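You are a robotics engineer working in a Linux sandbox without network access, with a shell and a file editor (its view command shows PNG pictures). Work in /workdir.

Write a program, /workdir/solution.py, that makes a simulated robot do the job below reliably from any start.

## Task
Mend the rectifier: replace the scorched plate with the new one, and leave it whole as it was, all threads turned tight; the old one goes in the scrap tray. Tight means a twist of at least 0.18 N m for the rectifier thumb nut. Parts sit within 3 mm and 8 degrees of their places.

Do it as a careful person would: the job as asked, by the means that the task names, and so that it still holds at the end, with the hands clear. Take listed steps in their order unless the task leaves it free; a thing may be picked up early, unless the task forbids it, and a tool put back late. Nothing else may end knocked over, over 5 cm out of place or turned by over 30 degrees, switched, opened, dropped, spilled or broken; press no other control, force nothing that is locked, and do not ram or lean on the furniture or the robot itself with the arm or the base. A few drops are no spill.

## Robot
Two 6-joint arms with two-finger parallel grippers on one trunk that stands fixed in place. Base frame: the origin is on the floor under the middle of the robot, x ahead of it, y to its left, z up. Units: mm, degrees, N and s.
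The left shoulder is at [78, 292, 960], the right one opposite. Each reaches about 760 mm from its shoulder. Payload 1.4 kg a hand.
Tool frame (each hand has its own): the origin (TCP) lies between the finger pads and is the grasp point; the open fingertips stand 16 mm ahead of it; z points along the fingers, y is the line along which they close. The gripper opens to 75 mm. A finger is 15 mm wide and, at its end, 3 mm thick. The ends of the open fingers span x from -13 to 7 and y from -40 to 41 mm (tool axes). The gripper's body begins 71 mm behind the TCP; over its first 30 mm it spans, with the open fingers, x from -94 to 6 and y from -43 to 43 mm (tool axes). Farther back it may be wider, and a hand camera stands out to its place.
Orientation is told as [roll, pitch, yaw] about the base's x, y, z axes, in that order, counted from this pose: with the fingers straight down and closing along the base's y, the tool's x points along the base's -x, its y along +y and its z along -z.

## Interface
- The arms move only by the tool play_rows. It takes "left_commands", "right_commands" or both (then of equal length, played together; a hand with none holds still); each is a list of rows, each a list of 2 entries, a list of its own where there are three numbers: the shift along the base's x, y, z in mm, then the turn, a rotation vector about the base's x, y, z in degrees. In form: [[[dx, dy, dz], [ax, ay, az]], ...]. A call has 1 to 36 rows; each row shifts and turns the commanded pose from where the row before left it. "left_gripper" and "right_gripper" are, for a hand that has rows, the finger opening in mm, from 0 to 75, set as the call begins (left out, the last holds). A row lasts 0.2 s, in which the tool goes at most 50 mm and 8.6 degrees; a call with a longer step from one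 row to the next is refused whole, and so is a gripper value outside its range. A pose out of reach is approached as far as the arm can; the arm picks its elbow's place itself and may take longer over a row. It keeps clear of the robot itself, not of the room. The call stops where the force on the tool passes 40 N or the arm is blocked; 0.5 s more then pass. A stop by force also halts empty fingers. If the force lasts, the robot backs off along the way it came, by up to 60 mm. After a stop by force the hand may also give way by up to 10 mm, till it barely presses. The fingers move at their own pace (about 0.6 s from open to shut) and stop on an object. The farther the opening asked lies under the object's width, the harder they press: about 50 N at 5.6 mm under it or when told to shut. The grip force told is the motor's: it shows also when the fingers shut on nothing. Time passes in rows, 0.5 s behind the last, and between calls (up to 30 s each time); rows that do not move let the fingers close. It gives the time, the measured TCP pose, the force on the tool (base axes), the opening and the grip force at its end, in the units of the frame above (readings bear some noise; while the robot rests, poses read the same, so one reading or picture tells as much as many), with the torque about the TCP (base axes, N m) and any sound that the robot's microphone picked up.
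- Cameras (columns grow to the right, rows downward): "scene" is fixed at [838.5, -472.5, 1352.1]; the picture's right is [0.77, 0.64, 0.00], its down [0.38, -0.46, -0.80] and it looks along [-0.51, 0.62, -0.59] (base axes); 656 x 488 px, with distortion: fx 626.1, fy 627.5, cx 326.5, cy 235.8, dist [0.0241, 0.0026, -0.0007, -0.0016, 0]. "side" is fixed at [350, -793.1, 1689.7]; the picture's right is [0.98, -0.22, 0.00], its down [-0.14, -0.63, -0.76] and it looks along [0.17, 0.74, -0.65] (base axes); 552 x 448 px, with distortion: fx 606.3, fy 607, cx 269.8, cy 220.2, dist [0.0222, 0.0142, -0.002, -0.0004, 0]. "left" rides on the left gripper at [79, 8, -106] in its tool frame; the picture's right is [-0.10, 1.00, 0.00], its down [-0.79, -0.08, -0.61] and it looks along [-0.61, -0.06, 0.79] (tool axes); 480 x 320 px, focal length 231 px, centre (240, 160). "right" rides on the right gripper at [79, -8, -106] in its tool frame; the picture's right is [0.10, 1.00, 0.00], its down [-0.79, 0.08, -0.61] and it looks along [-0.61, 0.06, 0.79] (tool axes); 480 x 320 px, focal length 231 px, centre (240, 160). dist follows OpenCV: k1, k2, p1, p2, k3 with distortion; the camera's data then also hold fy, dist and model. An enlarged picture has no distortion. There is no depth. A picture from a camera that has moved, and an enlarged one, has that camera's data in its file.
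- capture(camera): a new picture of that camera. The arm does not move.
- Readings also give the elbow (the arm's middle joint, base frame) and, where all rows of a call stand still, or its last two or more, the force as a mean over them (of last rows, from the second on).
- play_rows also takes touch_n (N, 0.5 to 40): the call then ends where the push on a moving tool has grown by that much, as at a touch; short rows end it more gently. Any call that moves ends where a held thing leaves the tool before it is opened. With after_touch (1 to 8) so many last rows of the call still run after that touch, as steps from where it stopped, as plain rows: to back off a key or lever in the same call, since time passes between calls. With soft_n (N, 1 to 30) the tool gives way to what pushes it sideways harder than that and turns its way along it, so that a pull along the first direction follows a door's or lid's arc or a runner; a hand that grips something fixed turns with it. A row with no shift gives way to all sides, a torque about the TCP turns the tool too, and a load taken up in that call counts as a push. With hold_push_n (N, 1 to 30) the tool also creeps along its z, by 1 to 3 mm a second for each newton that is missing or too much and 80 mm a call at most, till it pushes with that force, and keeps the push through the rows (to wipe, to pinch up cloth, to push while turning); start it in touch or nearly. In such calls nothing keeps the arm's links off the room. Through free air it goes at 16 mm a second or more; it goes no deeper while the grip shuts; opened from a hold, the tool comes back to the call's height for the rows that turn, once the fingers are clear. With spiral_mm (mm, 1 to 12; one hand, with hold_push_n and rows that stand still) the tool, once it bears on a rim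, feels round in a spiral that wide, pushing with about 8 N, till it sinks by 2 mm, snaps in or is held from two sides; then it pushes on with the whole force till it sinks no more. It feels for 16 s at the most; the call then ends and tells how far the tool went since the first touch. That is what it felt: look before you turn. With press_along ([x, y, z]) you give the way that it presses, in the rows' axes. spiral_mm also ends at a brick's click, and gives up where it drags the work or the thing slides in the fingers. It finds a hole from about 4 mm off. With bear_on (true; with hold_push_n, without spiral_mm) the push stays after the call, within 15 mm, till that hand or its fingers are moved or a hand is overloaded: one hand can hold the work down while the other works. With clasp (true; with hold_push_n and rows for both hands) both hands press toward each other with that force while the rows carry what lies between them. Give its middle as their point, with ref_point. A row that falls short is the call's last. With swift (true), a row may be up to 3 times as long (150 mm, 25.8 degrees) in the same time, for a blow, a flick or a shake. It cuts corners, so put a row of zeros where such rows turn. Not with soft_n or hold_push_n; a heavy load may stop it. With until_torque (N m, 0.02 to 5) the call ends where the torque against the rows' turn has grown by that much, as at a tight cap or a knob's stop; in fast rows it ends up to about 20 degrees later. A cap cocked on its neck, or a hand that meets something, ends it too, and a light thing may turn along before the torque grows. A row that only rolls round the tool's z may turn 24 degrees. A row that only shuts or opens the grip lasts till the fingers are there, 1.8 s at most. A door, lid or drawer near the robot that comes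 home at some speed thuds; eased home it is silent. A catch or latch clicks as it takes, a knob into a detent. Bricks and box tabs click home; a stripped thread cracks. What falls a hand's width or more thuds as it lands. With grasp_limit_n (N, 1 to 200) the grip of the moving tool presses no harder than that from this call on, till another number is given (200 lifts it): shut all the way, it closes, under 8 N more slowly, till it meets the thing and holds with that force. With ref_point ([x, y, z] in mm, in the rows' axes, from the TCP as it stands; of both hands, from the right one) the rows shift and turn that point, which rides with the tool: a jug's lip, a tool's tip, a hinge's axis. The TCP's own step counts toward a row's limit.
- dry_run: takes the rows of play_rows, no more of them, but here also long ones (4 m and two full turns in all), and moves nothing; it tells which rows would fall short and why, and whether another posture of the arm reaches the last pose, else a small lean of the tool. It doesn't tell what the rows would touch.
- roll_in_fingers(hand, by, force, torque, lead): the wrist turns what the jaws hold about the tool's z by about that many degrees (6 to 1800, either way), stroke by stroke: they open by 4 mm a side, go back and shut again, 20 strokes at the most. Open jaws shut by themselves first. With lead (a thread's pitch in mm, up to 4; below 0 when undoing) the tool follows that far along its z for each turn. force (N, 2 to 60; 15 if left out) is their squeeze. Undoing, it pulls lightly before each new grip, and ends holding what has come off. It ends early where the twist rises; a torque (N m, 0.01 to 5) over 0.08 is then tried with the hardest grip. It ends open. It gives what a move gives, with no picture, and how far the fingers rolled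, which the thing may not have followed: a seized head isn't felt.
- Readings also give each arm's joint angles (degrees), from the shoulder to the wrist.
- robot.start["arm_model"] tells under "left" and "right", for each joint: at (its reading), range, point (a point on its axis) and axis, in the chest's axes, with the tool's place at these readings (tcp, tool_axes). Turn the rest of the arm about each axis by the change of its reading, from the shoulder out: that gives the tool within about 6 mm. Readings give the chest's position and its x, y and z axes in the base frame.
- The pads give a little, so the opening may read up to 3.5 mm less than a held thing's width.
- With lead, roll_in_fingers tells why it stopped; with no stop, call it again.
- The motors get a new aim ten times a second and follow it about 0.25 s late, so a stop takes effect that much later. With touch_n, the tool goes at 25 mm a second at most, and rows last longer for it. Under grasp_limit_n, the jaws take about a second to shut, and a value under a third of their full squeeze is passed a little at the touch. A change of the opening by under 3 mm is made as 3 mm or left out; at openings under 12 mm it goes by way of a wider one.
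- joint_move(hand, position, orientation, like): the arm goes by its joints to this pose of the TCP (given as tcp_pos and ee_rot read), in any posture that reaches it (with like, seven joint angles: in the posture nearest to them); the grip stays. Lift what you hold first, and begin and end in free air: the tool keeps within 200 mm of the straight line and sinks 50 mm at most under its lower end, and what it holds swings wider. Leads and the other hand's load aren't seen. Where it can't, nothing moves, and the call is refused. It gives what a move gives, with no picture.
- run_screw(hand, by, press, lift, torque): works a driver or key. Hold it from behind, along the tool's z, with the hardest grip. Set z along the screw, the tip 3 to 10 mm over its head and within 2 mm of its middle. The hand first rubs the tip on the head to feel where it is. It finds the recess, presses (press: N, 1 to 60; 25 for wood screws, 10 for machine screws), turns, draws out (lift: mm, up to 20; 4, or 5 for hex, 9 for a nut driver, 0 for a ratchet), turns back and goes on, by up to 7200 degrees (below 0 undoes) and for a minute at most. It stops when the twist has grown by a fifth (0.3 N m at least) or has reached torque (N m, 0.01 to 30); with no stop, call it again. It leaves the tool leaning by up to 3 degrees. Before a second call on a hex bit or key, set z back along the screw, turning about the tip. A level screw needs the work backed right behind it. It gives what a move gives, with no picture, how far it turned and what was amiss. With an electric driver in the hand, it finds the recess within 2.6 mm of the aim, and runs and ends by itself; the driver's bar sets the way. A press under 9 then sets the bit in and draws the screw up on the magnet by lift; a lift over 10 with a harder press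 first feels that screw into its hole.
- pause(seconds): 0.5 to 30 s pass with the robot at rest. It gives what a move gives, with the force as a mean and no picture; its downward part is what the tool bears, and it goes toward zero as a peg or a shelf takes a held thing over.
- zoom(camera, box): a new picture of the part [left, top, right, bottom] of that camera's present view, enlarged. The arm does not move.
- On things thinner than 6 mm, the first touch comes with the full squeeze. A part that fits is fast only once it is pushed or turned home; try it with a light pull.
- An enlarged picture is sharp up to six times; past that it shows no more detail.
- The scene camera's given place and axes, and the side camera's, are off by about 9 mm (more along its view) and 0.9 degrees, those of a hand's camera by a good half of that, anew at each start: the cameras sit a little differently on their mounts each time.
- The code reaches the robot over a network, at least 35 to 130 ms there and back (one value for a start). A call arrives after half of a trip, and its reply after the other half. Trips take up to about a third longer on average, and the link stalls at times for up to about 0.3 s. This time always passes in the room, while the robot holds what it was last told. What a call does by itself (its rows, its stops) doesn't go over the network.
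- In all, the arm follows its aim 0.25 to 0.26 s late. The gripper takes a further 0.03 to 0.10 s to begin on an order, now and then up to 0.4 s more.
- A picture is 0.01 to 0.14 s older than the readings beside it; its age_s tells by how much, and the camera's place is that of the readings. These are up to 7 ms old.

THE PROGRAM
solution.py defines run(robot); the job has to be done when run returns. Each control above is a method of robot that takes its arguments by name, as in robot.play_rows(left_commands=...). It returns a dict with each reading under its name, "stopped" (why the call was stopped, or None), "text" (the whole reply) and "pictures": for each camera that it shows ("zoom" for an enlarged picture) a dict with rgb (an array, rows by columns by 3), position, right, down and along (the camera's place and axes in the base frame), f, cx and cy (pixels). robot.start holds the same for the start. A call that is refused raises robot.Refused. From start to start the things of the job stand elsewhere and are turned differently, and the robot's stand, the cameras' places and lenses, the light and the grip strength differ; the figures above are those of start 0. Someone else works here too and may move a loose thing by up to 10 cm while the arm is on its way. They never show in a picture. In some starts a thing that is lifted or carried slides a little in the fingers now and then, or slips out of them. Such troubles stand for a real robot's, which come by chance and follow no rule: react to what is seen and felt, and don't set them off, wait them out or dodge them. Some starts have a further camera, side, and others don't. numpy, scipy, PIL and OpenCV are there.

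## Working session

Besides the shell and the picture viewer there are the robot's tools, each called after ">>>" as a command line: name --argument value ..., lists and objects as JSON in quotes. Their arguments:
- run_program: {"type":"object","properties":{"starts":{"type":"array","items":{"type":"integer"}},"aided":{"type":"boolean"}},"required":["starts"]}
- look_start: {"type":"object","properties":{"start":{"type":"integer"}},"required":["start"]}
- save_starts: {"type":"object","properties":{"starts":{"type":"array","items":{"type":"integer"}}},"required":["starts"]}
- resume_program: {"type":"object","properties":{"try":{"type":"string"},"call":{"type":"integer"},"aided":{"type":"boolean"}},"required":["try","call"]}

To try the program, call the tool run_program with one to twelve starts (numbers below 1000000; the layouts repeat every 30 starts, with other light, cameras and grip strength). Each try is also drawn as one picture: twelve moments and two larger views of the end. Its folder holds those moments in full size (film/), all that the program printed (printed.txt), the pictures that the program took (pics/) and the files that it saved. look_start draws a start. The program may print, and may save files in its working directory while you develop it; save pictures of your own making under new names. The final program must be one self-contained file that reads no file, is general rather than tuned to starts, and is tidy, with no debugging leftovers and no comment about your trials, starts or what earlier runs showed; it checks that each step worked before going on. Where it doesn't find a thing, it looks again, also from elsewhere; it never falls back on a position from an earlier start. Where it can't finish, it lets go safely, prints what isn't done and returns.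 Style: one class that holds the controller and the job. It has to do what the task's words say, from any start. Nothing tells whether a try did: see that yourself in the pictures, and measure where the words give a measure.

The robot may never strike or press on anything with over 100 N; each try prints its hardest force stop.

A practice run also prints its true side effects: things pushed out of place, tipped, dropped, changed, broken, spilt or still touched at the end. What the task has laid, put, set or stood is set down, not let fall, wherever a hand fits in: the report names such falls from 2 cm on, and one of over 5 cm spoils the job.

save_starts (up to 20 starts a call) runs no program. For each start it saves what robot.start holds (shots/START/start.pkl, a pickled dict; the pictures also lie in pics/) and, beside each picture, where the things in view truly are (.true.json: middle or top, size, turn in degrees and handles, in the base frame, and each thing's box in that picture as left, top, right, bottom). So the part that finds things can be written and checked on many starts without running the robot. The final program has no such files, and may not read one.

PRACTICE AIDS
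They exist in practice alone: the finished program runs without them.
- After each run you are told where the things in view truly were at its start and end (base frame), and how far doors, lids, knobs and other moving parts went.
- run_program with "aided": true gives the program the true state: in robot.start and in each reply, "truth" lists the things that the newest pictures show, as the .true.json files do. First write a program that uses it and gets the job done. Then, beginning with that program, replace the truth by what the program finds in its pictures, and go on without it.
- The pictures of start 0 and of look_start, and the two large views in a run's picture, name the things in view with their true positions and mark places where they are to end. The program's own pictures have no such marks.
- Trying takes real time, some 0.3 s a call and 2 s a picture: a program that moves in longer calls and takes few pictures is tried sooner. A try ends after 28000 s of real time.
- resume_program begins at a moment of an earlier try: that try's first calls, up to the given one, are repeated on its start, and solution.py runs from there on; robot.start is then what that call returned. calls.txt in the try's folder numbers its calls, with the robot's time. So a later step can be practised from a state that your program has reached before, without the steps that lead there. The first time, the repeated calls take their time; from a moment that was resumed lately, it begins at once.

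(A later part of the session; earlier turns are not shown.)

>>> run_program --starts '[172,163,156,202,193]' --aided true

```text
start 172: the program ran to its end; ended at 149 s after 87 calls; force stops 0; side effects: none; picture: runs/035_start172/film.png
truly, at the start (base frame, mm): black lug middle [538.0, 199.0, 776.0], turned -45.0 degrees; rectifier plate middle [548.0, 209.0, 784.0], turned -45.0 degrees; plate spacer middle [548.0, 209.0, 792.0], turned -45.0 degrees; rectifier plate middle [548.0, 209.0, 800.0], turned -45.0 degrees; plate spacer middle [548.0, 209.0, 808.0], turned -45.0 degrees; new plate middle [438.0, 311.0, 760.0], turned -45.0 degrees; plate spacer middle [548.0, 209.0, 824.0], turned -45.0 degrees; rectifier plate middle [548.0, 209.0, 832.0], turned -45.0 degrees; red lug middle [538.0, 199.0, 840.0], turned -45.0 degrees; stack insulator middle [548.0, 209.0, 848.0], turned -45.0 degrees; pressure ring middle [548.0, 209.0, 856.0], turned -45.0 degrees; rectifier thumb nut middle [548.0, 209.0, 867.0], turned -45.0 degrees; scorched plate middle [548.0, 209.0, 816.0], turned -45.0 degrees; scrap top [611.0, 76.0, 744.0], turned -70.0 degrees; plate rest middle [438.0, 311.0, 751.0], turned -45.0 degrees; vacuum tube middle [477.0, 456.0, 785.0], turned -45.0 degrees
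truly, at the end (base frame, mm): black lug middle [538.0, 199.0, 776.0], turned -45.0 degrees; rectifier plate middle [548.0, 209.0, 784.0], turned -45.0 degrees; plate spacer middle [548.0, 209.0, 792.0], turned -45.0 degrees; rectifier plate middle [548.0, 209.0, 800.0], turned -45.0 degrees; plate spacer middle [548.0, 209.0, 808.0], turned -45.0 degrees; new plate middle [438.0, 311.0, 760.0], turned -45.0 degrees; plate spacer middle [548.0, 209.0, 824.0], turned -45.0 degrees; rectifier plate middle [548.0, 209.0, 832.0], turned -45.0 degrees; red lug middle [538.0, 199.0, 840.0], turned -45.0 degrees; stack insulator middle [548.0, 209.0, 848.0], turned -45.0 degrees; pressure ring middle [548.0, 209.0, 856.0], turned -45.0 degrees; rectifier thumb nut middle [548.0, 209.0, 867.0], turned -45.0 degrees; scorched plate middle [548.0, 209.0, 816.0], turned -45.0 degrees; scrap top [611.0, 76.0, 744.0], turned -70.0 degrees; plate rest middle [438.0, 311.0, 751.0], turned -45.0 degrees; rectifier block middle [548.0, 209.0, 809.0], turned -45.0 degrees
rm was blocked; the commanded pose is now the measured one') tip S[-89.9 -51.1 207. ]y33 gap 44.0 F [-3.0, 0.1, -1.4] T 0.02
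  73  125.8   XX bring thumb nut park RuntimeError('stopped in row 11 (left hand): the arm was blocked; the commanded pose is now the measured one') tip S[-89.9 -51.1 207. ]y33 gap 44.0 F [-3.0, 0.1, -1.4] T 0.02
  73  125.8 XX take_apart  RuntimeError('stopped in row 11 (left hand): the arm was blocked; the commanded pose is now the measured one') tip S[-89.9 -51.1 207. ]y33 gap 44.0 F [-3.0, 0.1, -1.4] T 0.02
Trouble: stopped in row 11 (left hand): the arm was blocked; the commanded pose is now the measured one
  73  125.8 recover 
  73  125.8   let_go 
  75  129.4   < restate_aim  -> None tip S[ -9.5  -5.  149.7]y30 gap 47.0 F [3.7, -0.2, 0.1] T 0.05
  78  132.6   stack [596.4 209.5 743. ] d [ 4.6 -0.7  1.9] fix [-0.8  0.1  3.8] yaw -41.7 None q=0.72
  79  132.6   find thumb nut
  80  137.3     !! play_rows stopped in row 9 (left hand): the arm was blocked; the commanded pose is now the measured one []
  80  137.3   XX find thumb nut RuntimeError('stopped in row 9 (left hand): the arm was blocked; the commanded pose is now the measured one') tip S[-118.4  -73.1  165.9]y32 gap 47.0 F [-2.6, 0.4, -1.2] T 0.02
  80  137.3 XX recover  RuntimeError('stopped in row 9 (left hand): the arm was blocked; the commanded pose is now the measured one') tip S[-118.4  -73.1  165.9]y32 gap 47.0 F [-2.6, 0.4, -1.2] T 0.02
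Trouble: stopped in row 9 (left hand): the arm was blocked; the commanded pose is now the measured one
  80  137.3 recover 
  80  137.3   let_go 
  82  141.3   < restate_aim  -> None tip S[-11.3  -6.7 144.7]y30 gap 47.0 F [3.5, -0.9, -0.7] T 0.0
  85  144.5   stack [601.6 207.6 744.6] d [ 5.2 -1.9  1.6] fix [-0.6  0.2  3.4] yaw -42.4 None q=0.76
  86  144.5   < see_on_stud view thumb nut -> S[  0.    0.  133.2]y-0 
  86  144.5 XX recover  RuntimeError('the thumb nut does not sit right') tip S[ -6.7  -1.  159.2]y1 gap 47.0 F [-0.6, 0.4, -1.7] T 0.02
Trouble: the thumb nut does not sit right
  86  144.5 let_go 
  86  144.5 withdraw 
  87  148.9   !! play_rows stopped in row 11 (left hand): the arm was blocked; the commanded pose is now the measured one []
  87  148.9 XX withdraw  RuntimeError('stopped in row 11 (left hand): the arm was blocked; the commanded pose is now the measured one') tip S[-110.6  -69.5  191.2]y33 gap 60.1 F [-2.9, 0.5, -0.6] T 0.05
Not done: take apart, scrap old plate, put together, withdraw
  87  148.9 END

start 163: the program ran to its end; ended at 492 s after 215 calls; force stops 0; side effects: none; picture: runs/035_start163/film.png
truly, at the start (base frame, mm): black lug middle [468.0, 199.0, 776.0], turned -45.0 degrees; rectifier plate middle [477.0, 209.0, 784.0], turned -45.0 degrees; rectifier plate middle [477.0, 209.0, 800.0], turned -45.0 degrees; new plate middle [368.0, 311.0, 760.0], turned -45.0 degrees; rectifier plate middle [477.0, 209.0, 832.0], turned -45.0 degrees; red lug middle [468.0, 199.0, 840.0], turned -45.0 degrees; stack insulator middle [477.0, 209.0, 848.0], turned -45.0 degrees; pressure ring middle [477.0, 209.0, 856.0], turned -45.0 degrees; rectifier thumb nut middle [477.0, 209.0, 867.0], turned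 -45.0 degrees; scorched plate middle [477.0, 209.0, 816.0], turned -45.0 degrees; scrap top [593.0, 79.0, 744.0], turned -31.0 degrees; vacuum tube middle [407.0, 456.0, 785.0], turned -45.0 degrees; vacuum tube middle [442.0, 421.0, 787.0], turned -45.0 degrees; plate rest middle [368.0, 311.0, 751.0], turned -45.0 degrees; vacuum tube middle [477.0, 385.0, 789.0], turned -45.0 degrees; vacuum tube middle [513.0, 350.0, 785.0], turned -45.0 degrees
truly, at the end (base frame, mm): black lug middle [468.0, 199.0, 776.0], turned -45.0 degrees; rectifier plate middle [477.0, 209.0, 784.0], turned -45.0 degrees; rectifier plate middle [477.0, 209.0, 800.0], turned -45.0 degrees; plate spacer middle [477.0, 209.0, 808.0], turned -45.0 degrees; new plate middle [368.0, 311.0, 760.0], turned -45.0 degrees; plate spacer middle [469.0, 99.0, 744.0], turned -69.0 degrees; rectifier plate middle [310.0, 238.0, 744.0], turned -45.0 degrees; red lug middle [343.0, 195.0, 744.0], turned -47.0 degrees; stack insulator middle [433.0, 111.0, 744.0], turned -74.0 degrees; pressure ring middle [375.0, 167.0, 744.0], turned -74.0 degrees; rectifier thumb nut middle [402.0, 139.0, 747.0], turned -106.0 degrees; scorched plate middle [588.0, 80.0, 748.0], turned -23.0 degrees; scrap top [593.0, 79.0, 744.0], turned -31.0 degrees; plate rest middle [368.0, 311.0, 751.0], turned -45.0 degrees; vacuum tube middle [477.0, 385.0, 789.0], turned -45.0 degrees; vacuum tube middle [442.0, 421.0, 787.0], turned -45.0 degrees
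truly, parts that move: winder spindle turns from 0 (shut) to 360 (open) degrees: 0 at the start, 0 to 0 on the way, 0 at the end; counter reset key slides from 0 (shut) to 2 (open) mm: -0 at the start, -0 to -0 on the way, -0 at the end; winder crank turns from 0 (shut) to 360 (open) degrees: 0 at the start, 0 to 0 on the way, 0 at the end
lf.pick_up(part)
    ~~~~~~~~~~~~^^^^^^
  File "solution.py", line 1381, in g
    try: out=f(m,*a,**k)
             ~^^^^^^^^^^
  File "solution.py", line 967, in pick_up
    self.glide(X @ grip, pace=3)
    ~~~~~~~~~~^^^^^^^^^^^^^^^^^^
  File "solution.py", line 559, in glide
    self.follow(leg(self.tip(), F, pace), **options)
    ~~~~~~~~~~~^^^^^^^^^^^^^^^^^^^^^^^^^^^^^^^^^^^^^
  File "solution.py", line 556, in follow
    self.play(commands + [commands[-1], self.aim], **options)
    ~~~~~~~~~^^^^^^^^^^^^^^^^^^^^^^^^^^^^^^^^^^^^^^^^^^^^^^^^
  File "solution.py", line 1424, in play
    try: return _pl(m,cs,**k)
                ~~~^^^^^^^^^^
  File "solution.py", line 533, in play
    self.take(self.robot.play_rows(left_commands=rows[k:k + 36], **options))
              ~~~~~~~~~~~~~~~~~~~~^^^^^^^^^^^^^^^^^^^^^^^^^^^^^^^^^^^^^^^^^
  File "solution.py", line 1350, in call
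    if s.clock>CAP: raise KeyError('cap')
                    ^^^^^^^^^^^^^^^^^^^^^
KeyError: 'cap'
Traceback (most recent call last):
  File "solution.py", line 1444, in run
    m.mend()
    ~~~~~~^^
  File "solution.py", line 1323, in mend
    steps[0]()
    ~~~~~~~~^^
  File "solution.py", line 1381, in g
    try: out=f(m,*a,**k)
             ~^^^^^^^^^^
  File "solution.py", line 1289, in put_together
    self.bring(part, self.put_on)
    ~~~~~~~~~~^^^^^^^^^^^^^^^^^^^
  File "solution.py", line 1381, in g
    try: out=f(m,*a,**k)
             ~^^^^^^^^^^
  File "solution.py", line 1103, in bring
    self.pick_up(part)
    ~~~~~~~~~~~~^^^^^^
  File "solution.py", line 1381, in g
    try: out=f(m,*a,**k)
             ~^^^^^^^^^^
  File "solution.py", line 967, in pick_up
    self.glide(X @ grip, pace=3)
    ~~~~~~~~~~^^^^^^^^^^^^^^^^^^
  File "solution.py", line 559, in glide
    self.follow(leg(self.tip(), F, pace), **options)
    ~~~~~~~~~~~^^^^^^^^^^^^^^^^^^^^^^^^^^^^^^^^^^^^^
  File "solution.py", line 556, in follow
    self.play(commands + [commands[-1], self.aim], **options)
    ~~~~~~~~~^^^^^^^^^^^^^^^^^^^^^^^^^^^^^^^^^^^^^^^^^^^^^^^^
  File "solution.py", line 1424, in play
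    try: return _pl(m,cs,**k)
                ~~~^^^^^^^^^^
  File "solution.py", line 533, in play
    self.take(self.robot.play_rows(left_commands=rows[k:k + 36], **options))
              ~~~~~~~~~~~~~~~~~~~~^^^^^^^^^^^^^^^^^^^^^^^^^^^^^^^^^^^^^^^^^
  File "solution.py", line 1350, in call
    if s.clock>CAP: raise KeyError('cap')
                    ^^^^^^^^^^^^^^^^^^^^^
KeyError: 'cap'
 216  491.8 END

start 156: the program ran to its end; ended at 184 s after 100 calls; force stops 3, the hardest at 47 N; side effects: none; picture: runs/035_start156/film.png
truly, at the start (base frame, mm): black lug middle [503.0, 164.0, 776.0], turned -45.0 degrees; rectifier plate middle [513.0, 173.0, 784.0], turned -45.0 degrees; rectifier plate middle [513.0, 173.0, 800.0], turned -45.0 degrees; new plate middle [403.0, 276.0, 760.0], turned -45.0 degrees; rectifier plate middle [513.0, 173.0, 832.0], turned -45.0 degrees; red lug middle [503.0, 164.0, 840.0], turned -45.0 degrees; stack insulator middle [513.0, 173.0, 848.0], turned -45.0 degrees; pressure ring middle [513.0, 173.0, 856.0], turned -45.0 degrees; rectifier thumb nut middle [513.0, 173.0, 867.0], turned -45.0 degrees; scorched plate middle [513.0, 173.0, 816.0], turned -45.0 degrees; scrap top [649.0, 86.0, 744.0], turned -22.0 degrees; plate rest middle [403.0, 276.0, 751.0], turned -45.0 degrees; vacuum tube middle [442.0, 421.0, 785.0], turned -45.0 degrees; vacuum tube middle [477.0, 386.0, 787.0], turned -45.0 degrees; vacuum tube middle [513.0, 350.0, 789.0], turned -45.0 degrees; vacuum tube middle [548.0, 315.0, 785.0], turned -45.0 degrees
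truly, at the end (base frame, mm): black lug middle [503.0, 164.0, 776.0], turned -45.0 degrees; rectifier plate middle [513.0, 173.0, 784.0], turned -45.0 degrees; rectifier plate middle [513.0, 173.0, 800.0], turned -45.0 degrees; new plate middle [403.0, 276.0, 760.0], turned -45.0 degrees; rectifier plate middle [513.0, 173.0, 832.0], turned -45.0 degrees; red lug middle [503.0, 164.0, 840.0], turned -45.0 degrees; stack insulator middle [513.0, 173.0, 848.0], turned -45.0 degrees; pressure ring middle [513.0, 173.0, 856.0], turned -45.0 degrees; rectifier thumb nut middle [513.0, 173.0, 867.0], turned -45.0 degrees; scorched plate middle [513.0, 173.0, 816.0], turned -45.0 degrees; scrap top [649.0, 86.0, 744.0], turned -22.0 degrees; plate rest middle [403.0, 276.0, 751.0], turned -45.0 degrees; vacuum tube middle [442.0, 421.0, 785.0], turned -45.0 degrees; vacuum tube middle [477.0, 386.0, 787.0], turned -45.0 degrees; vacuum tube middle [513.0, 350.0, 789.0], turned -45.0 degrees; rectifier block middle [513.0, 173.0, 809.0], turned -45.0 degrees
at 47 N (the readings are from after the stop); the commanded pose is now the measured one') tip S[-108.8  -41.5   73.5]y-1 gap 74.8 F [-0.9, 0.7, 6.0] T -0.05
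Trouble: stopped in row 12 (left hand): the force on the tool passed its limit at 47 N (the readings are from after the stop); the commanded pose is now the measured one
  67  123.0 recover 
  67  123.0   let_go 
  67  123.0 calibrate 
  67  123.0   find_stack 
  76  134.8     stack [410.5 272.1 668.4] d [ 0.5 -1.1 -0.3] fix [-0.  0.  0.] yaw 43.7 (-1, 0, 1) q=0.95
  78  140.1   stack [410.2 272.9 668.5] d [-0.3  0.8  0.1] fix [ 0.1 -0.4  0. ] yaw 133.8 (-1, 0, 1) q=0.96
  80  145.1   stack [410.3 273.1 668.6] d [0.2 0.2 0.1] fix [-0.2 -0.4  0. ] yaw 134.0 (-1, 0, 1) q=0.95
  82  148.6   stack [410.4 272.9 668.4] d [ 0.  -0.2 -0.1] fix [-0.3  0.4  0.1] yaw 133.8 (-1, 0, 1) q=0.96
  82  148.6   map_bench 
  82  148.6   XX map_bench  RuntimeError('the bench is out of reach') tip S[ 22.7   9.  166.5]y-158 gap 60.0 F [0.3, -0.5, 0.2] T 0.01
  82  148.6 XX calibrate  RuntimeError('the bench is out of reach') tip S[ 22.7   9.  166.5]y-158 gap 60.0 F [0.3, -0.5, 0.2] T 0.01
Trouble: the bench is out of reach
  82  148.6 recover 
  82  148.6   let_go 
  82  148.6 calibrate 
  82  148.6   find_stack 
  86  152.6     stack [409.7 274.  668.2] d [ 0.5 -0.5 -0.3] fix [-0.  0.  0.] yaw 134.2 (-1, 0, 1) q=0.95
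  88  158.0   stack [410.  273.8 667.8] d [ 0.3 -0.2 -0.4] fix [-0.3  0.2  0.1] yaw 43.9 (-1, 0, 1) q=0.96
  90  163.5   stack [410.2 273.6 667.8] d [ 0.1 -0.1 -0. ] fix [-0.2  0.2 -0.2] yaw 44.0 (-1, 0, 1) q=0.95
  92  167.0   stack [410.1 273.2 667.6] d [-0.1 -0.4 -0.2] fix [-0.3  1.1 -0.1] yaw 43.7 (-1, 0, 1) q=0.96
  92  167.0   map_bench 
  99  180.1   !! play_rows stopped in row 12 (left hand): the force on the tool passed its limit at 46 N (the readings are from after the stop); the commanded pose is now the measured one []
  99  180.1 XX calibrate  RuntimeError('stopped in row 12 (left hand): the force on the tool passed its limit at 46 N (the readings are from after the stop); the commanded pose is now the measured one') tip S[-106.6  -40.7   73.7]y-0 gap 74.8 F [-0.2, -0.6, 5.6] T -0.06
Trouble: stopped in row 12 (left hand): the force on the tool passed its limit at 46 N (the readings are from after the stop); the commanded pose is now the measured one
  99  180.1 let_go 
  99  180.1 withdraw 
Not done: calibrate, survey bench, take apart, scrap old plate, put together, withdraw
 100  183.8 END

start 202: the program ran to its end; ended at 140 s after 85 calls; force stops 0; side effects: none; picture: runs/035_start202/film.png
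truly, at the start (base frame, mm): black lug middle [538.0, 199.0, 776.0], turned -45.0 degrees; rectifier plate middle [548.0, 209.0, 784.0], turned -45.0 degrees; rectifier plate middle [548.0, 209.0, 800.0], turned -45.0 degrees; new plate middle [438.0, 311.0, 760.0], turned -45.0 degrees; rectifier plate middle [548.0, 209.0, 832.0], turned -45.0 degrees; red lug middle [538.0, 199.0, 840.0], turned -45.0 degrees; stack insulator middle [548.0, 209.0, 848.0], turned -45.0 degrees; pressure ring middle [548.0, 209.0, 856.0], turned -45.0 degrees; rectifier thumb nut middle [548.0, 209.0, 867.0], turned -45.0 degrees; scorched plate middle [548.0, 209.0, 816.0], turned -45.0 degrees; scrap top [611.0, 75.0, 744.0], turned -70.0 degrees; plate rest middle [438.0, 311.0, 751.0], turned -45.0 degrees; vacuum tube middle [477.0, 456.0, 785.0], turned -45.0 degrees; vacuum tube middle [513.0, 421.0, 787.0], turned -45.0 degrees; vacuum tube middle [548.0, 385.0, 789.0], turned -45.0 degrees; vacuum tube middle [583.0, 350.0, 785.0], turned -45.0 degrees
truly, at the end (base frame, mm): black lug middle [538.0, 199.0, 776.0], turned -45.0 degrees; rectifier plate middle [548.0, 209.0, 784.0], turned -45.0 degrees; rectifier plate middle [548.0, 209.0, 800.0], turned -45.0 degrees; new plate middle [438.0, 311.0, 760.0], turned -45.0 degrees; rectifier plate middle [548.0, 209.0, 832.0], turned -45.0 degrees; red lug middle [538.0, 199.0, 840.0], turned -45.0 degrees; stack insulator middle [548.0, 209.0, 848.0], turned -45.0 degrees; pressure ring middle [548.0, 209.0, 856.0], turned -45.0 degrees; rectifier thumb nut middle [548.0, 209.0, 867.0], turned -45.0 degrees; scorched plate middle [548.0, 209.0, 816.0], turned -45.0 degrees; scrap top [611.0, 75.0, 744.0], turned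 -70.0 degrees; plate rest middle [438.0, 311.0, 751.0], turned -45.0 degrees; rectifier block middle [548.0, 209.0, 809.0], turned -45.0 degrees; vacuum tube middle [513.0, 421.0, 787.0], turned -45.0 degrees; vacuum tube middle [548.0, 385.0, 789.0], turned -45.0 degrees; vacuum tube middle [477.0, 456.0, 785.0], turned -45.0 degrees
truly, parts that move: winder spindle turns from 0 (shut) to 360 (open) degrees: 0 at the start, 0 to 0 on the way, 0 at the end
('the thumb nut is out of reach') tip S[-10.9  -5.8 139. ]y1 gap 44.0 F [0.2, 0.5, -0.1] T 0.01
  75  121.6     XX take_off thumb nut RuntimeError('the thumb nut is out of reach') tip S[-10.9  -5.8 139. ]y1 gap 44.0 F [0.2, 0.5, -0.1] T 0.01
  75  121.6   XX bring thumb nut park RuntimeError('the thumb nut is out of reach') tip S[-10.9  -5.8 139. ]y1 gap 44.0 F [0.2, 0.5, -0.1] T 0.01
  75  121.6 XX take_apart  RuntimeError('the thumb nut is out of reach') tip S[-10.9  -5.8 139. ]y1 gap 44.0 F [0.2, 0.5, -0.1] T 0.01
Trouble: the thumb nut is out of reach
  75  121.6 recover 
  75  121.6   let_go 
  79  131.9   < restate_aim  -> None tip S[ -3.2  -1.5 151.6]y1 gap 47.0 F [-0.5, -0.3, -0.8] T 0.02
  80  131.9   stack [617.6 208.7 718.6] d [-0.9 -0.  -1.7] fix [ 0.6 -0.2 -2.8] yaw -43.1 (-1, 0, 1) q=0.93
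  81  131.9   < see_on_stud view thumb nut -> S[  0.    0.  120.8]y-0 
  81  131.9 take_apart 
  81  131.9   bring thumb nut park
  81  131.9     take_off thumb nut
  81  131.9       unscrew 
  83  135.2         < restate_aim  -> None tip S[ -1.5  -0.1 159. ]y1 gap 44.0 F [-1.8, 0.3, -0.8] T 0.05
  84  135.2         stack [610.9 209.5 718.4] d [-6.7  0.8 -0.2] fix [ 0.8 -0.1 -0.5] yaw -43.1 (-1, 0, 1) q=0.92
  84  135.2         < see_on_stud view thumb nut -> S[  0.    0.  120.3]y-0 
  84  135.2         XX nut_arc  RuntimeError('the thumb nut is out of reach') tip S[  4.3   4.  161.2]y1 gap 44.0 F [-1.8, 0.3, -0.8] T 0.05
  84  135.2       XX unscrew  RuntimeError('the thumb nut is out of reach') tip S[  4.3   4.  161.2]y1 gap 44.0 F [-1.8, 0.3, -0.8] T 0.05
  84  135.2     XX take_off thumb nut RuntimeError('the thumb nut is out of reach') tip S[  4.3   4.  161.2]y1 gap 44.0 F [-1.8, 0.3, -0.8] T 0.05
  84  135.2   XX bring thumb nut park RuntimeError('the thumb nut is out of reach') tip S[  4.3   4.  161.2]y1 gap 44.0 F [-1.8, 0.3, -0.8] T 0.05
  84  135.2 XX take_apart  RuntimeError('the thumb nut is out of reach') tip S[  4.3   4.  161.2]y1 gap 44.0 F [-1.8, 0.3, -0.8] T 0.05
Trouble: the thumb nut is out of reach
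  84  135.2 let_go 
  84  135.2 withdraw 
  85  140.2   !! play_rows stopped in row 11 (left hand): the arm was blocked; the commanded pose is now the measured one []
  85  140.2 XX withdraw  RuntimeError('stopped in row 11 (left hand): the arm was blocked; the commanded pose is now the measured one') tip S[-108.4  -70.6  191.7]y34 gap 59.9 F [-2.2, 0.7, 0.2] T 0.04
Not done: take apart, scrap old plate, put together, withdraw
  85  140.2 END

start 193: the program ran to its end; ended at 492 s after 225 calls; force stops 0; side effects: sr block was pushed out of place; sr plate2 is still touched; picture: runs/035_start193/film.png
truly, at the start (base frame, mm): black lug middle [468.0, 199.0, 776.0], turned -45.0 degrees; rectifier plate middle [477.0, 209.0, 784.0], turned -45.0 degrees; plate spacer middle [477.0, 209.0, 792.0], turned -45.0 degrees; rectifier plate middle [477.0, 209.0, 800.0], turned -45.0 degrees; plate spacer middle [477.0, 209.0, 808.0], turned -45.0 degrees; new plate middle [368.0, 311.0, 760.0], turned -45.0 degrees; plate spacer middle [477.0, 209.0, 824.0], turned -45.0 degrees; rectifier plate middle [477.0, 209.0, 832.0], turned -45.0 degrees; red lug middle [468.0, 199.0, 840.0], turned -45.0 degrees; stack insulator middle [477.0, 209.0, 848.0], turned -45.0 degrees; pressure ring middle [477.0, 209.0, 856.0], turned -45.0 degrees; rectifier thumb nut middle [477.0, 209.0, 867.0], turned -45.0 degrees; scorched plate middle [477.0, 209.0, 816.0], turned -45.0 degrees; scrap top [593.0, 79.0, 744.0], turned -31.0 degrees; plate rest middle [368.0, 311.0, 751.0], turned -45.0 degrees; vacuum tube middle [442.0, 421.0, 787.0], turned -45.0 degrees
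truly, at the end (base frame, mm): black lug middle [405.0, 293.0, 781.0], turned -149.0 degrees; rectifier plate middle [413.0, 281.0, 787.0], turned -149.0 degrees; plate spacer middle [413.0, 280.0, 795.0], turned -149.0 degrees; rectifier plate middle [413.0, 281.0, 803.0], turned -149.0 degrees; plate spacer middle [413.0, 279.0, 811.0], turned -175.0 degrees; new plate middle [336.0, 266.0, 945.0], turned -6.0 degrees; plate spacer middle [469.0, 99.0, 744.0], turned -64.0 degrees; rectifier plate middle [309.0, 240.0, 744.0], turned -44.0 degrees; red lug middle [342.0, 197.0, 744.0], turned -46.0 degrees; stack insulator middle [434.0, 112.0, 744.0], turned -73.0 degrees; pressure ring middle [375.0, 168.0, 744.0], turned -73.0 degrees; rectifier thumb nut middle [403.0, 141.0, 747.0], turned -98.0 degrees; scorched plate middle [585.0, 82.0, 748.0], turned -22.0 degrees; scrap top [593.0, 79.0, 744.0], turned -31.0 degrees; rectifier block middle [414.0, 279.0, 812.0], turned -142.0 degrees; plate rest middle [349.0, 332.0, 751.0], turned -32.0 degrees
truly, parts that move: winder spindle turns from 0 (shut) to 360 (open) degrees: 0 at the start, 0 to 0 on the way, 0 at the end
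c(m,X,half); os.makedirs('v',exist_ok=True)
  File "solution.py", line 640, in picture
    reply = self.robot.zoom(camera='left', box=[int(u) for u in np.r_[middle - size, middle + size]])
  File "solution.py", line 1350, in call
    if s.clock>CAP: raise KeyError('cap')
                    ^^^^^^^^^^^^^^^^^^^^^
KeyError: 'cap'
Traceback (most recent call last):
  File "solution.py", line 759, in over_stack
    return self.sight_stack()
           ~~~~~~~~~~~~~~~~^^
  File "solution.py", line 1406, in sight_stack
    x=m.x[STUD].copy(); v=_ss(m,*a,**k); P('stack',m.x[STUD],'d',m.x[STUD]-x,'fix',m.fix[:3,3],f'yaw {m.yaw:.1f}',m.top_plate().tint,LAST[0]); return v
                          ~~~^^^^^^^^^^
  File "solution.py", line 698, in sight_stack
    raise RuntimeError('the stack is not where it was')
RuntimeError: the stack is not where it was

During handling of the above exception, another exception occurred:

Traceback (most recent call last):
  File "solution.py", line 1444, in run
    m.mend()
    ~~~~~~^^
  File "solution.py", line 1323, in mend
    steps[0]()
    ~~~~~~~~^^
  File "solution.py", line 1381, in g
    try: out=f(m,*a,**k)
             ~^^^^^^^^^^
  File "solution.py", line 1289, in put_together
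    self.bring(part, self.put_on)
    ~~~~~~~~~~^^^^^^^^^^^^^^^^^^^
  File "solution.py", line 1381, in g
    try: out=f(m,*a,**k)
             ~^^^^^^^^^^
  File "solution.py", line 1104, in bring
    deliver(part)
    ~~~~~~~^^^^^^
  File "solution.py", line 1381, in g
    try: out=f(m,*a,**k)
             ~^^^^^^^^^^
  File "solution.py", line 1029, in put_on
    self.over_stack(turn(part.approach) @ inv(self.held), STUD_TIP + 13)
    ~~~~~~~~~~~~~~~^^^^^^^^^^^^^^^^^^^^^^^^^^^^^^^^^^^^^^^^^^^^^^^^^^^^^
  File "solution.py", line 761, in over_stack
    self.find_stack()
    ~~~~~~~~~~~~~~~^^
  File "solution.py", line 1381, in g
    try: out=f(m,*a,**k)
             ~^^^^^^^^^^
  File "solution.py", line 739, in find_stack
    found = self.locate_top_plate(self.picture(guess, 90), guess, 80)
                                  ~~~~~~~~~~~~^^^^^^^^^^^
  File "solution.py", line 1430, in picture
    v=_pic(m,X,half); os.makedirs('v',exist_ok=True)
  File "solution.py", line 640, in picture
    reply = self.robot.zoom(camera='left', box=[int(u) for u in np.r_[middle - size, middle + size]])
  File "solution.py", line 1350, in call
    if s.clock>CAP: raise KeyError('cap')
                    ^^^^^^^^^^^^^^^^^^^^^
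KeyError: 'cap'
 226  491.6 END
```

```bash
cd /workdir; ls runs | tail -8; ls runs/035_start172; cat runs/035_start172/printed.txt | cut -c1-220 | head -120
```

```text
033_start172
033_start176
034_start172
035_start156
035_start163
035_start172
035_start193
035_start202
calls.txt
ck52.pkl
ck68.pkl
film
film.png
pics
plays.txt
printed.txt
solution.py
v
   0    0.0 recover 
   0    0.0   let_go 
   0    0.0 clear_right_arm 
   1    4.2 calibrate 
   1    4.2   find_stack 
   5    8.6     stack [577.1 210.7 733.4] d [46.7  3.5 18.3] fix [-0. -0. -0.] yaw -44.7 (-1, 0, 1) q=0.92
   7   14.7   stack [586.1 217.2 730.1] d [ 8.9  6.5 -3.3] fix [-0.2 -0.1 -0.4] yaw -44.2 (-1, 0, 1) q=0.95
  10   20.2   stack [597.2 213.2 713. ] d [ 11.2  -4.1 -17.1] fix [-1.1  0.5 -1.4] yaw -40.3 (-1, 0, 1) q=0.92
  12   25.0   stack [594.2 212.  717.9] d [-3.  -1.1  4.9] fix [2.3 1.8 1.5] yaw -43.2 (-1, 0, 1) q=0.93
  12   25.0   map_bench 
  19   38.0   calibrate_fingers 
  23   40.2   < calibrate_fingers  -> True 
  26   44.7   stack [591.5 214.  735. ] d [-0.2  0.   0. ] fix [0.4 0.5 0. ] yaw -41.7 (-1, 0, 1) q=0.92
  26   44.7 survey_bench 
  26   44.7   find scrap tray
  28   49.8     bench scrap tray 100 False S[42.1 26.9  0. ]y33 -> S[168.5 -25.3  24.6]y67 q=0.27
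  29   49.8     bench scrap tray 100 False S[-92.7 -59.2   0. ]y33 -> S[-76.8   1.7   8.7]y90 q=0.18
  30   49.8     bench scrap tray 100 True S[ 128.3 -107.9    0. ]y33 -> S[126.1 -52.4  -0.9]y64 q=0.58
  30   49.8     look_closely scrap tray 0.6
  32   57.2       < restate_aim  -> None tip S[ 63.3 -78.4  61. ]y22 gap 60.1 F [3.4, -1.5, 0.0] T 0.01
  33   57.2       bench scrap tray 30 False S[125.3 -52.5  -0.4]y-26 -> S[136.5 -44.9  -0.4]y8 q=0.14
  34   57.2       bench scrap tray 60 False S[125.3 -52.5  -0.4]y-26 -> S[ 148.7 -100.4    5.6]y-12 q=0.13
  34   57.2     < look_closely  -> False 
  35   62.5     !! play_rows stopped in row 16 (left hand): the arm was blocked; the commanded pose is now the measured one []
  35   62.5   XX find scrap tray RuntimeError('stopped in row 16 (left hand): the arm was blocked; the commanded pose is now the measured one') tip S[-117.8  -76.6  164.7]y32 gap 60.1 F [-2.7, 1.3, -1.0] T 0.02
  35   62.5 XX survey_bench  RuntimeError('stopped in row 16 (left hand): the arm was blocked; the commanded pose is now the measured one') tip S[-117.8  -76.6  164.7]y32 gap 60.1 F [-2.7, 1.3, -1.0] T 0.02
Trouble: stopped in row 16 (left hand): the arm was blocked; the commanded pose is now the measured one
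  35   62.5 recover 
  35   62.5   let_go 
  35   62.5 survey_bench 
  35   62.5   find scrap tray
  37   65.5     bench scrap tray 100 True S[120.5 -77.3   0. ]y33 -> S[175.5 -34.2   2.7]y65 q=0.72
  37   65.5     look_closely scrap tray 0.6
  39   70.3       < restate_aim  -> None tip S[ 43.4 -87.6  87.3]y23 gap 60.1 F [1.2, -0.9, 0.2] T 0.0
  40   70.3       bench scrap tray 30 False S[177.6 -32.9   1.1]y-25 -> S[143.4 -51.9   1. ]y-25 q=0.25
  41   70.3       bench scrap tray 60 True S[177.6 -32.9   1.1]y-25 -> S[131.7 -57.   -3.2]y-26 q=0.68
  41   70.3     < look_closely  -> True 
  41   70.3   find new plate
  43   74.6     bench new plate 100 False S[42.1 26.9  0. ]y33 -> S[82.7 55.3 -8.4]y90 q=0.38
  44   74.6     bench new plate 100 True S[-92.7 -59.2   0. ]y33 -> S[-159.7   -4.9   13.4]y90 q=0.75
  44   74.6     look_closely new plate 0.6
  46   80.2       bench new plate 30 True S[-160.1   -5.8   14.9]y0 -> S[-155.     0.2   14.9]y0 q=0.94
  46   80.2     < look_closely  -> True 
  46   80.2   map_bench 
  52   89.1 take_apart 
  52   89.1   bring thumb nut park
  52   89.1     take_off thumb nut
  52   89.1       unscrew 
  54   94.0         < restate_aim  -> None tip S[ -9.6  -5.5 136.1]y0 gap 44.0 F [4.2, -0.4, 0.5] T 0.03
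  56   94.0         find_stack 
  58  101.0           !! play_rows stopped in row 12 (left hand): the arm was blocked; the commanded pose is now the measured one []
  58  101.0         XX find_stack  RuntimeError('stopped in row 12 (left hand): the arm was blocked; the commanded pose is now the measured one') tip S[-70.1 -55.3 211.1]y31 gap 44.0 F [-3.5, 1.2, -1.7] T 0.03
  58  101.0       XX unscrew  RuntimeError('stopped in row 12 (left hand): the arm was blocked; the commanded pose is now the measured one') tip S[-70.1 -55.3 211.1]y31 gap 44.0 F [-3.5, 1.2, -1.7] T 0.03
  58  101.0     XX take_off thumb nut RuntimeError('stopped in row 12 (left hand): the arm was blocked; the commanded pose is now the measured one') tip S[-70.1 -55.3 211.1]y31 gap 44.0 F [-3.5, 1.2, -1.7] T 0.03
  58  101.0   XX bring thumb nut park RuntimeError('stopped in row 12 (left hand): the arm was blocked; the commanded pose is now the measured one') tip S[-70.1 -55.3 211.1]y31 gap 44.0 F [-3.5, 1.2, -1.7] T 0.03
  58  101.0 XX take_apart  RuntimeError('stopped in row 12 (left hand): the arm was blocked; the commanded pose is now the measured one') tip S[-70.1 -55.3 211.1]y31 gap 44.0 F [-3.5, 1.2, -1.7] T 0.03
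Trouble: stopped in row 12 (left hand): the arm was blocked; the commanded pose is now the measured one
  58  101.0 recover 
  58  101.0   let_go 
  60  104.6   < restate_aim  -> None tip S[ -5.2  -4.3 152.2]y30 gap 47.0 F [2.7, -1.2, 0.8] T -0.01
  63  107.8   stack [591.8 210.3 741.1] d [ 0.2 -3.8  6.1] fix [-1.1  0.2  6.4] yaw -42.4 (-1, 0, 1) q=0.93
  64  107.8   find thumb nut
  65  111.9     !! play_rows stopped in row 9 (left hand): the arm was blocked; the commanded pose is now the measured one []
  65  111.9   XX find thumb nut RuntimeError('stopped in row 9 (left hand): the arm was blocked; the commanded pose is now the measured one') tip S[-118.6  -75.1  164.6]y33 gap 47.0 F [-2.6, 0.2, -0.6] T -0.01
  65  111.9 XX recover  RuntimeError('stopped in row 9 (left hand): the arm was blocked; the commanded pose is now the measured one') tip S[-118.6  -75.1  164.6]y33 gap 47.0 F [-2.6, 0.2, -0.6] T -0.01
Trouble: stopped in row 9 (left hand): the arm was blocked; the commanded pose is now the measured one
  65  111.9 recover 
  65  111.9   let_go 
  67  115.8   < restate_aim  -> None tip S[ -4.4  -1.5 157. ]y30 gap 47.0 F [3.4, -1.0, 0.9] T 0.03
  68  115.8   < see_on_stud view thumb nut -> S[  0.    0.  124.4]y-0 
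  68  115.8 take_apart 
  68  115.8   bring thumb nut park
  68  115.8     take_off thumb nut
  68  115.8       unscrew 
  71  119.2         find_stack 
  73  125.8           !! play_rows stopped in row 11 (left hand): the arm was blocked; the commanded pose is now the measured one []
  73  125.8         XX find_stack  RuntimeError('stopped in row 11 (left hand): the arm was blocked; the commanded pose is now the measured one') tip S[-89.9 -51.1 207. ]y33 gap 44.0 F [-3.0, 0.1, -1.4] T 0.02
  73  125.8       XX unscrew  RuntimeError('stopped in row 11 (left hand): the arm was blocked; the commanded pose is now the measured one') tip S[-89.9 -51.1 207. ]y33 gap 44.0 F [-3.0, 0.1, -1.4] T 0.02
  73  125.8     XX take_off thumb nut RuntimeError('stopped in row 11 (left hand): the arm was blocked; the commanded pose is now the measured one') tip S[-89.9 -51.1 207. ]y33 gap 44.0 F [-3.0, 0.1, -1.4] T 0.02
  73  125.8   XX bring thumb nut park RuntimeError('stopped in row 11 (left hand): the arm was blocked; the commanded pose is now the measured one') tip S[-89.9 -51.1 207. ]y33 gap 44.0 F [-3.0, 0.1, -1.4] T 0.02
  73  125.8 XX take_apart  RuntimeError('stopped in row 11 (left hand): the arm was blocked; the commanded pose is now the measured one') tip S[-89.9 -51.1 207. ]y33 gap 44.0 F [-3.0, 0.1, -1.4] T 0.02
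Trouble: stopped in row 11 (left hand): the arm was blocked; the commanded pose is now the measured one
  73  125.8 recover 
  73  125.8   let_go 
  75  129.4   < restate_aim  -> None tip S[ -9.5  -5.  149.7]y30 gap 47.0 F [3.7, -0.2, 0.1] T 0.05
  78  132.6   stack [596.4 209.5 743. ] d [ 4.6 -0.7  1.9] fix [-0.8  0.1  3.8] yaw -41.7 None q=0.72
  79  132.6   find thumb nut
  80  137.3     !! play_rows stopped in row 9 (left hand): the arm was blocked; the commanded pose is now the measured one []
  80  137.3   XX find thumb nut RuntimeError('stopped in row 9 (left hand): the arm was blocked; the commanded pose is now the measured one') tip S[-118.4  -73.1  165.9]y32 gap 47.0 F [-2.6, 0.4, -1.2] T 0.02
  80  137.3 XX recover  RuntimeError('stopped in row 9 (left hand): the arm was blocked; the commanded pose is now the measured one') tip S[-118.4  -73.1  165.9]y32 gap 47.0 F [-2.6, 0.4, -1.2] T 0.02
Trouble: stopped in row 9 (left hand): the arm was blocked; the commanded pose is now the measured one
  80  137.3 recover 
  80  137.3   let_go 
  82  141.3   < restate_aim  -> None tip S[-11.3  -6.7 144.7]y30 gap 47.0 F [3.5, -0.9, -0.7] T 0.0
  85  144.5   stack [601.6 207.6 744.6] d [ 5.2 -1.9  1.6] fix [-0.6  0.2  3.4] yaw -42.4 None q=0.76
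  86  144.5   < see_on_stud view thumb nut -> S[  0.    0.  133.2]y-0 
  86  144.5 XX recover  RuntimeError('the thumb nut does not sit right') tip S[ -6.7  -1.  159.2]y1 gap 47.0 F [-0.6, 0.4, -1.7] T 0.02
Trouble: the thumb nut does not sit right
  86  144.5 let_go 
  86  144.5 withdraw 
  87  148.9   !! play_rows stopped in row 11 (left hand): the arm was blocked; the commanded pose is now the measured one []
  87  148.9 XX withdraw  RuntimeError('stopped in row 11 (left hand): the arm was blocked; the commanded pose is now the measured one') tip S[-110.6  -69.5  191.2]y33 gap 60.1 F [-2.9, 0.5, -0.6] T 0.05
Not done: take apart, scrap old plate, put together, withdraw
  87  148.9 END
```

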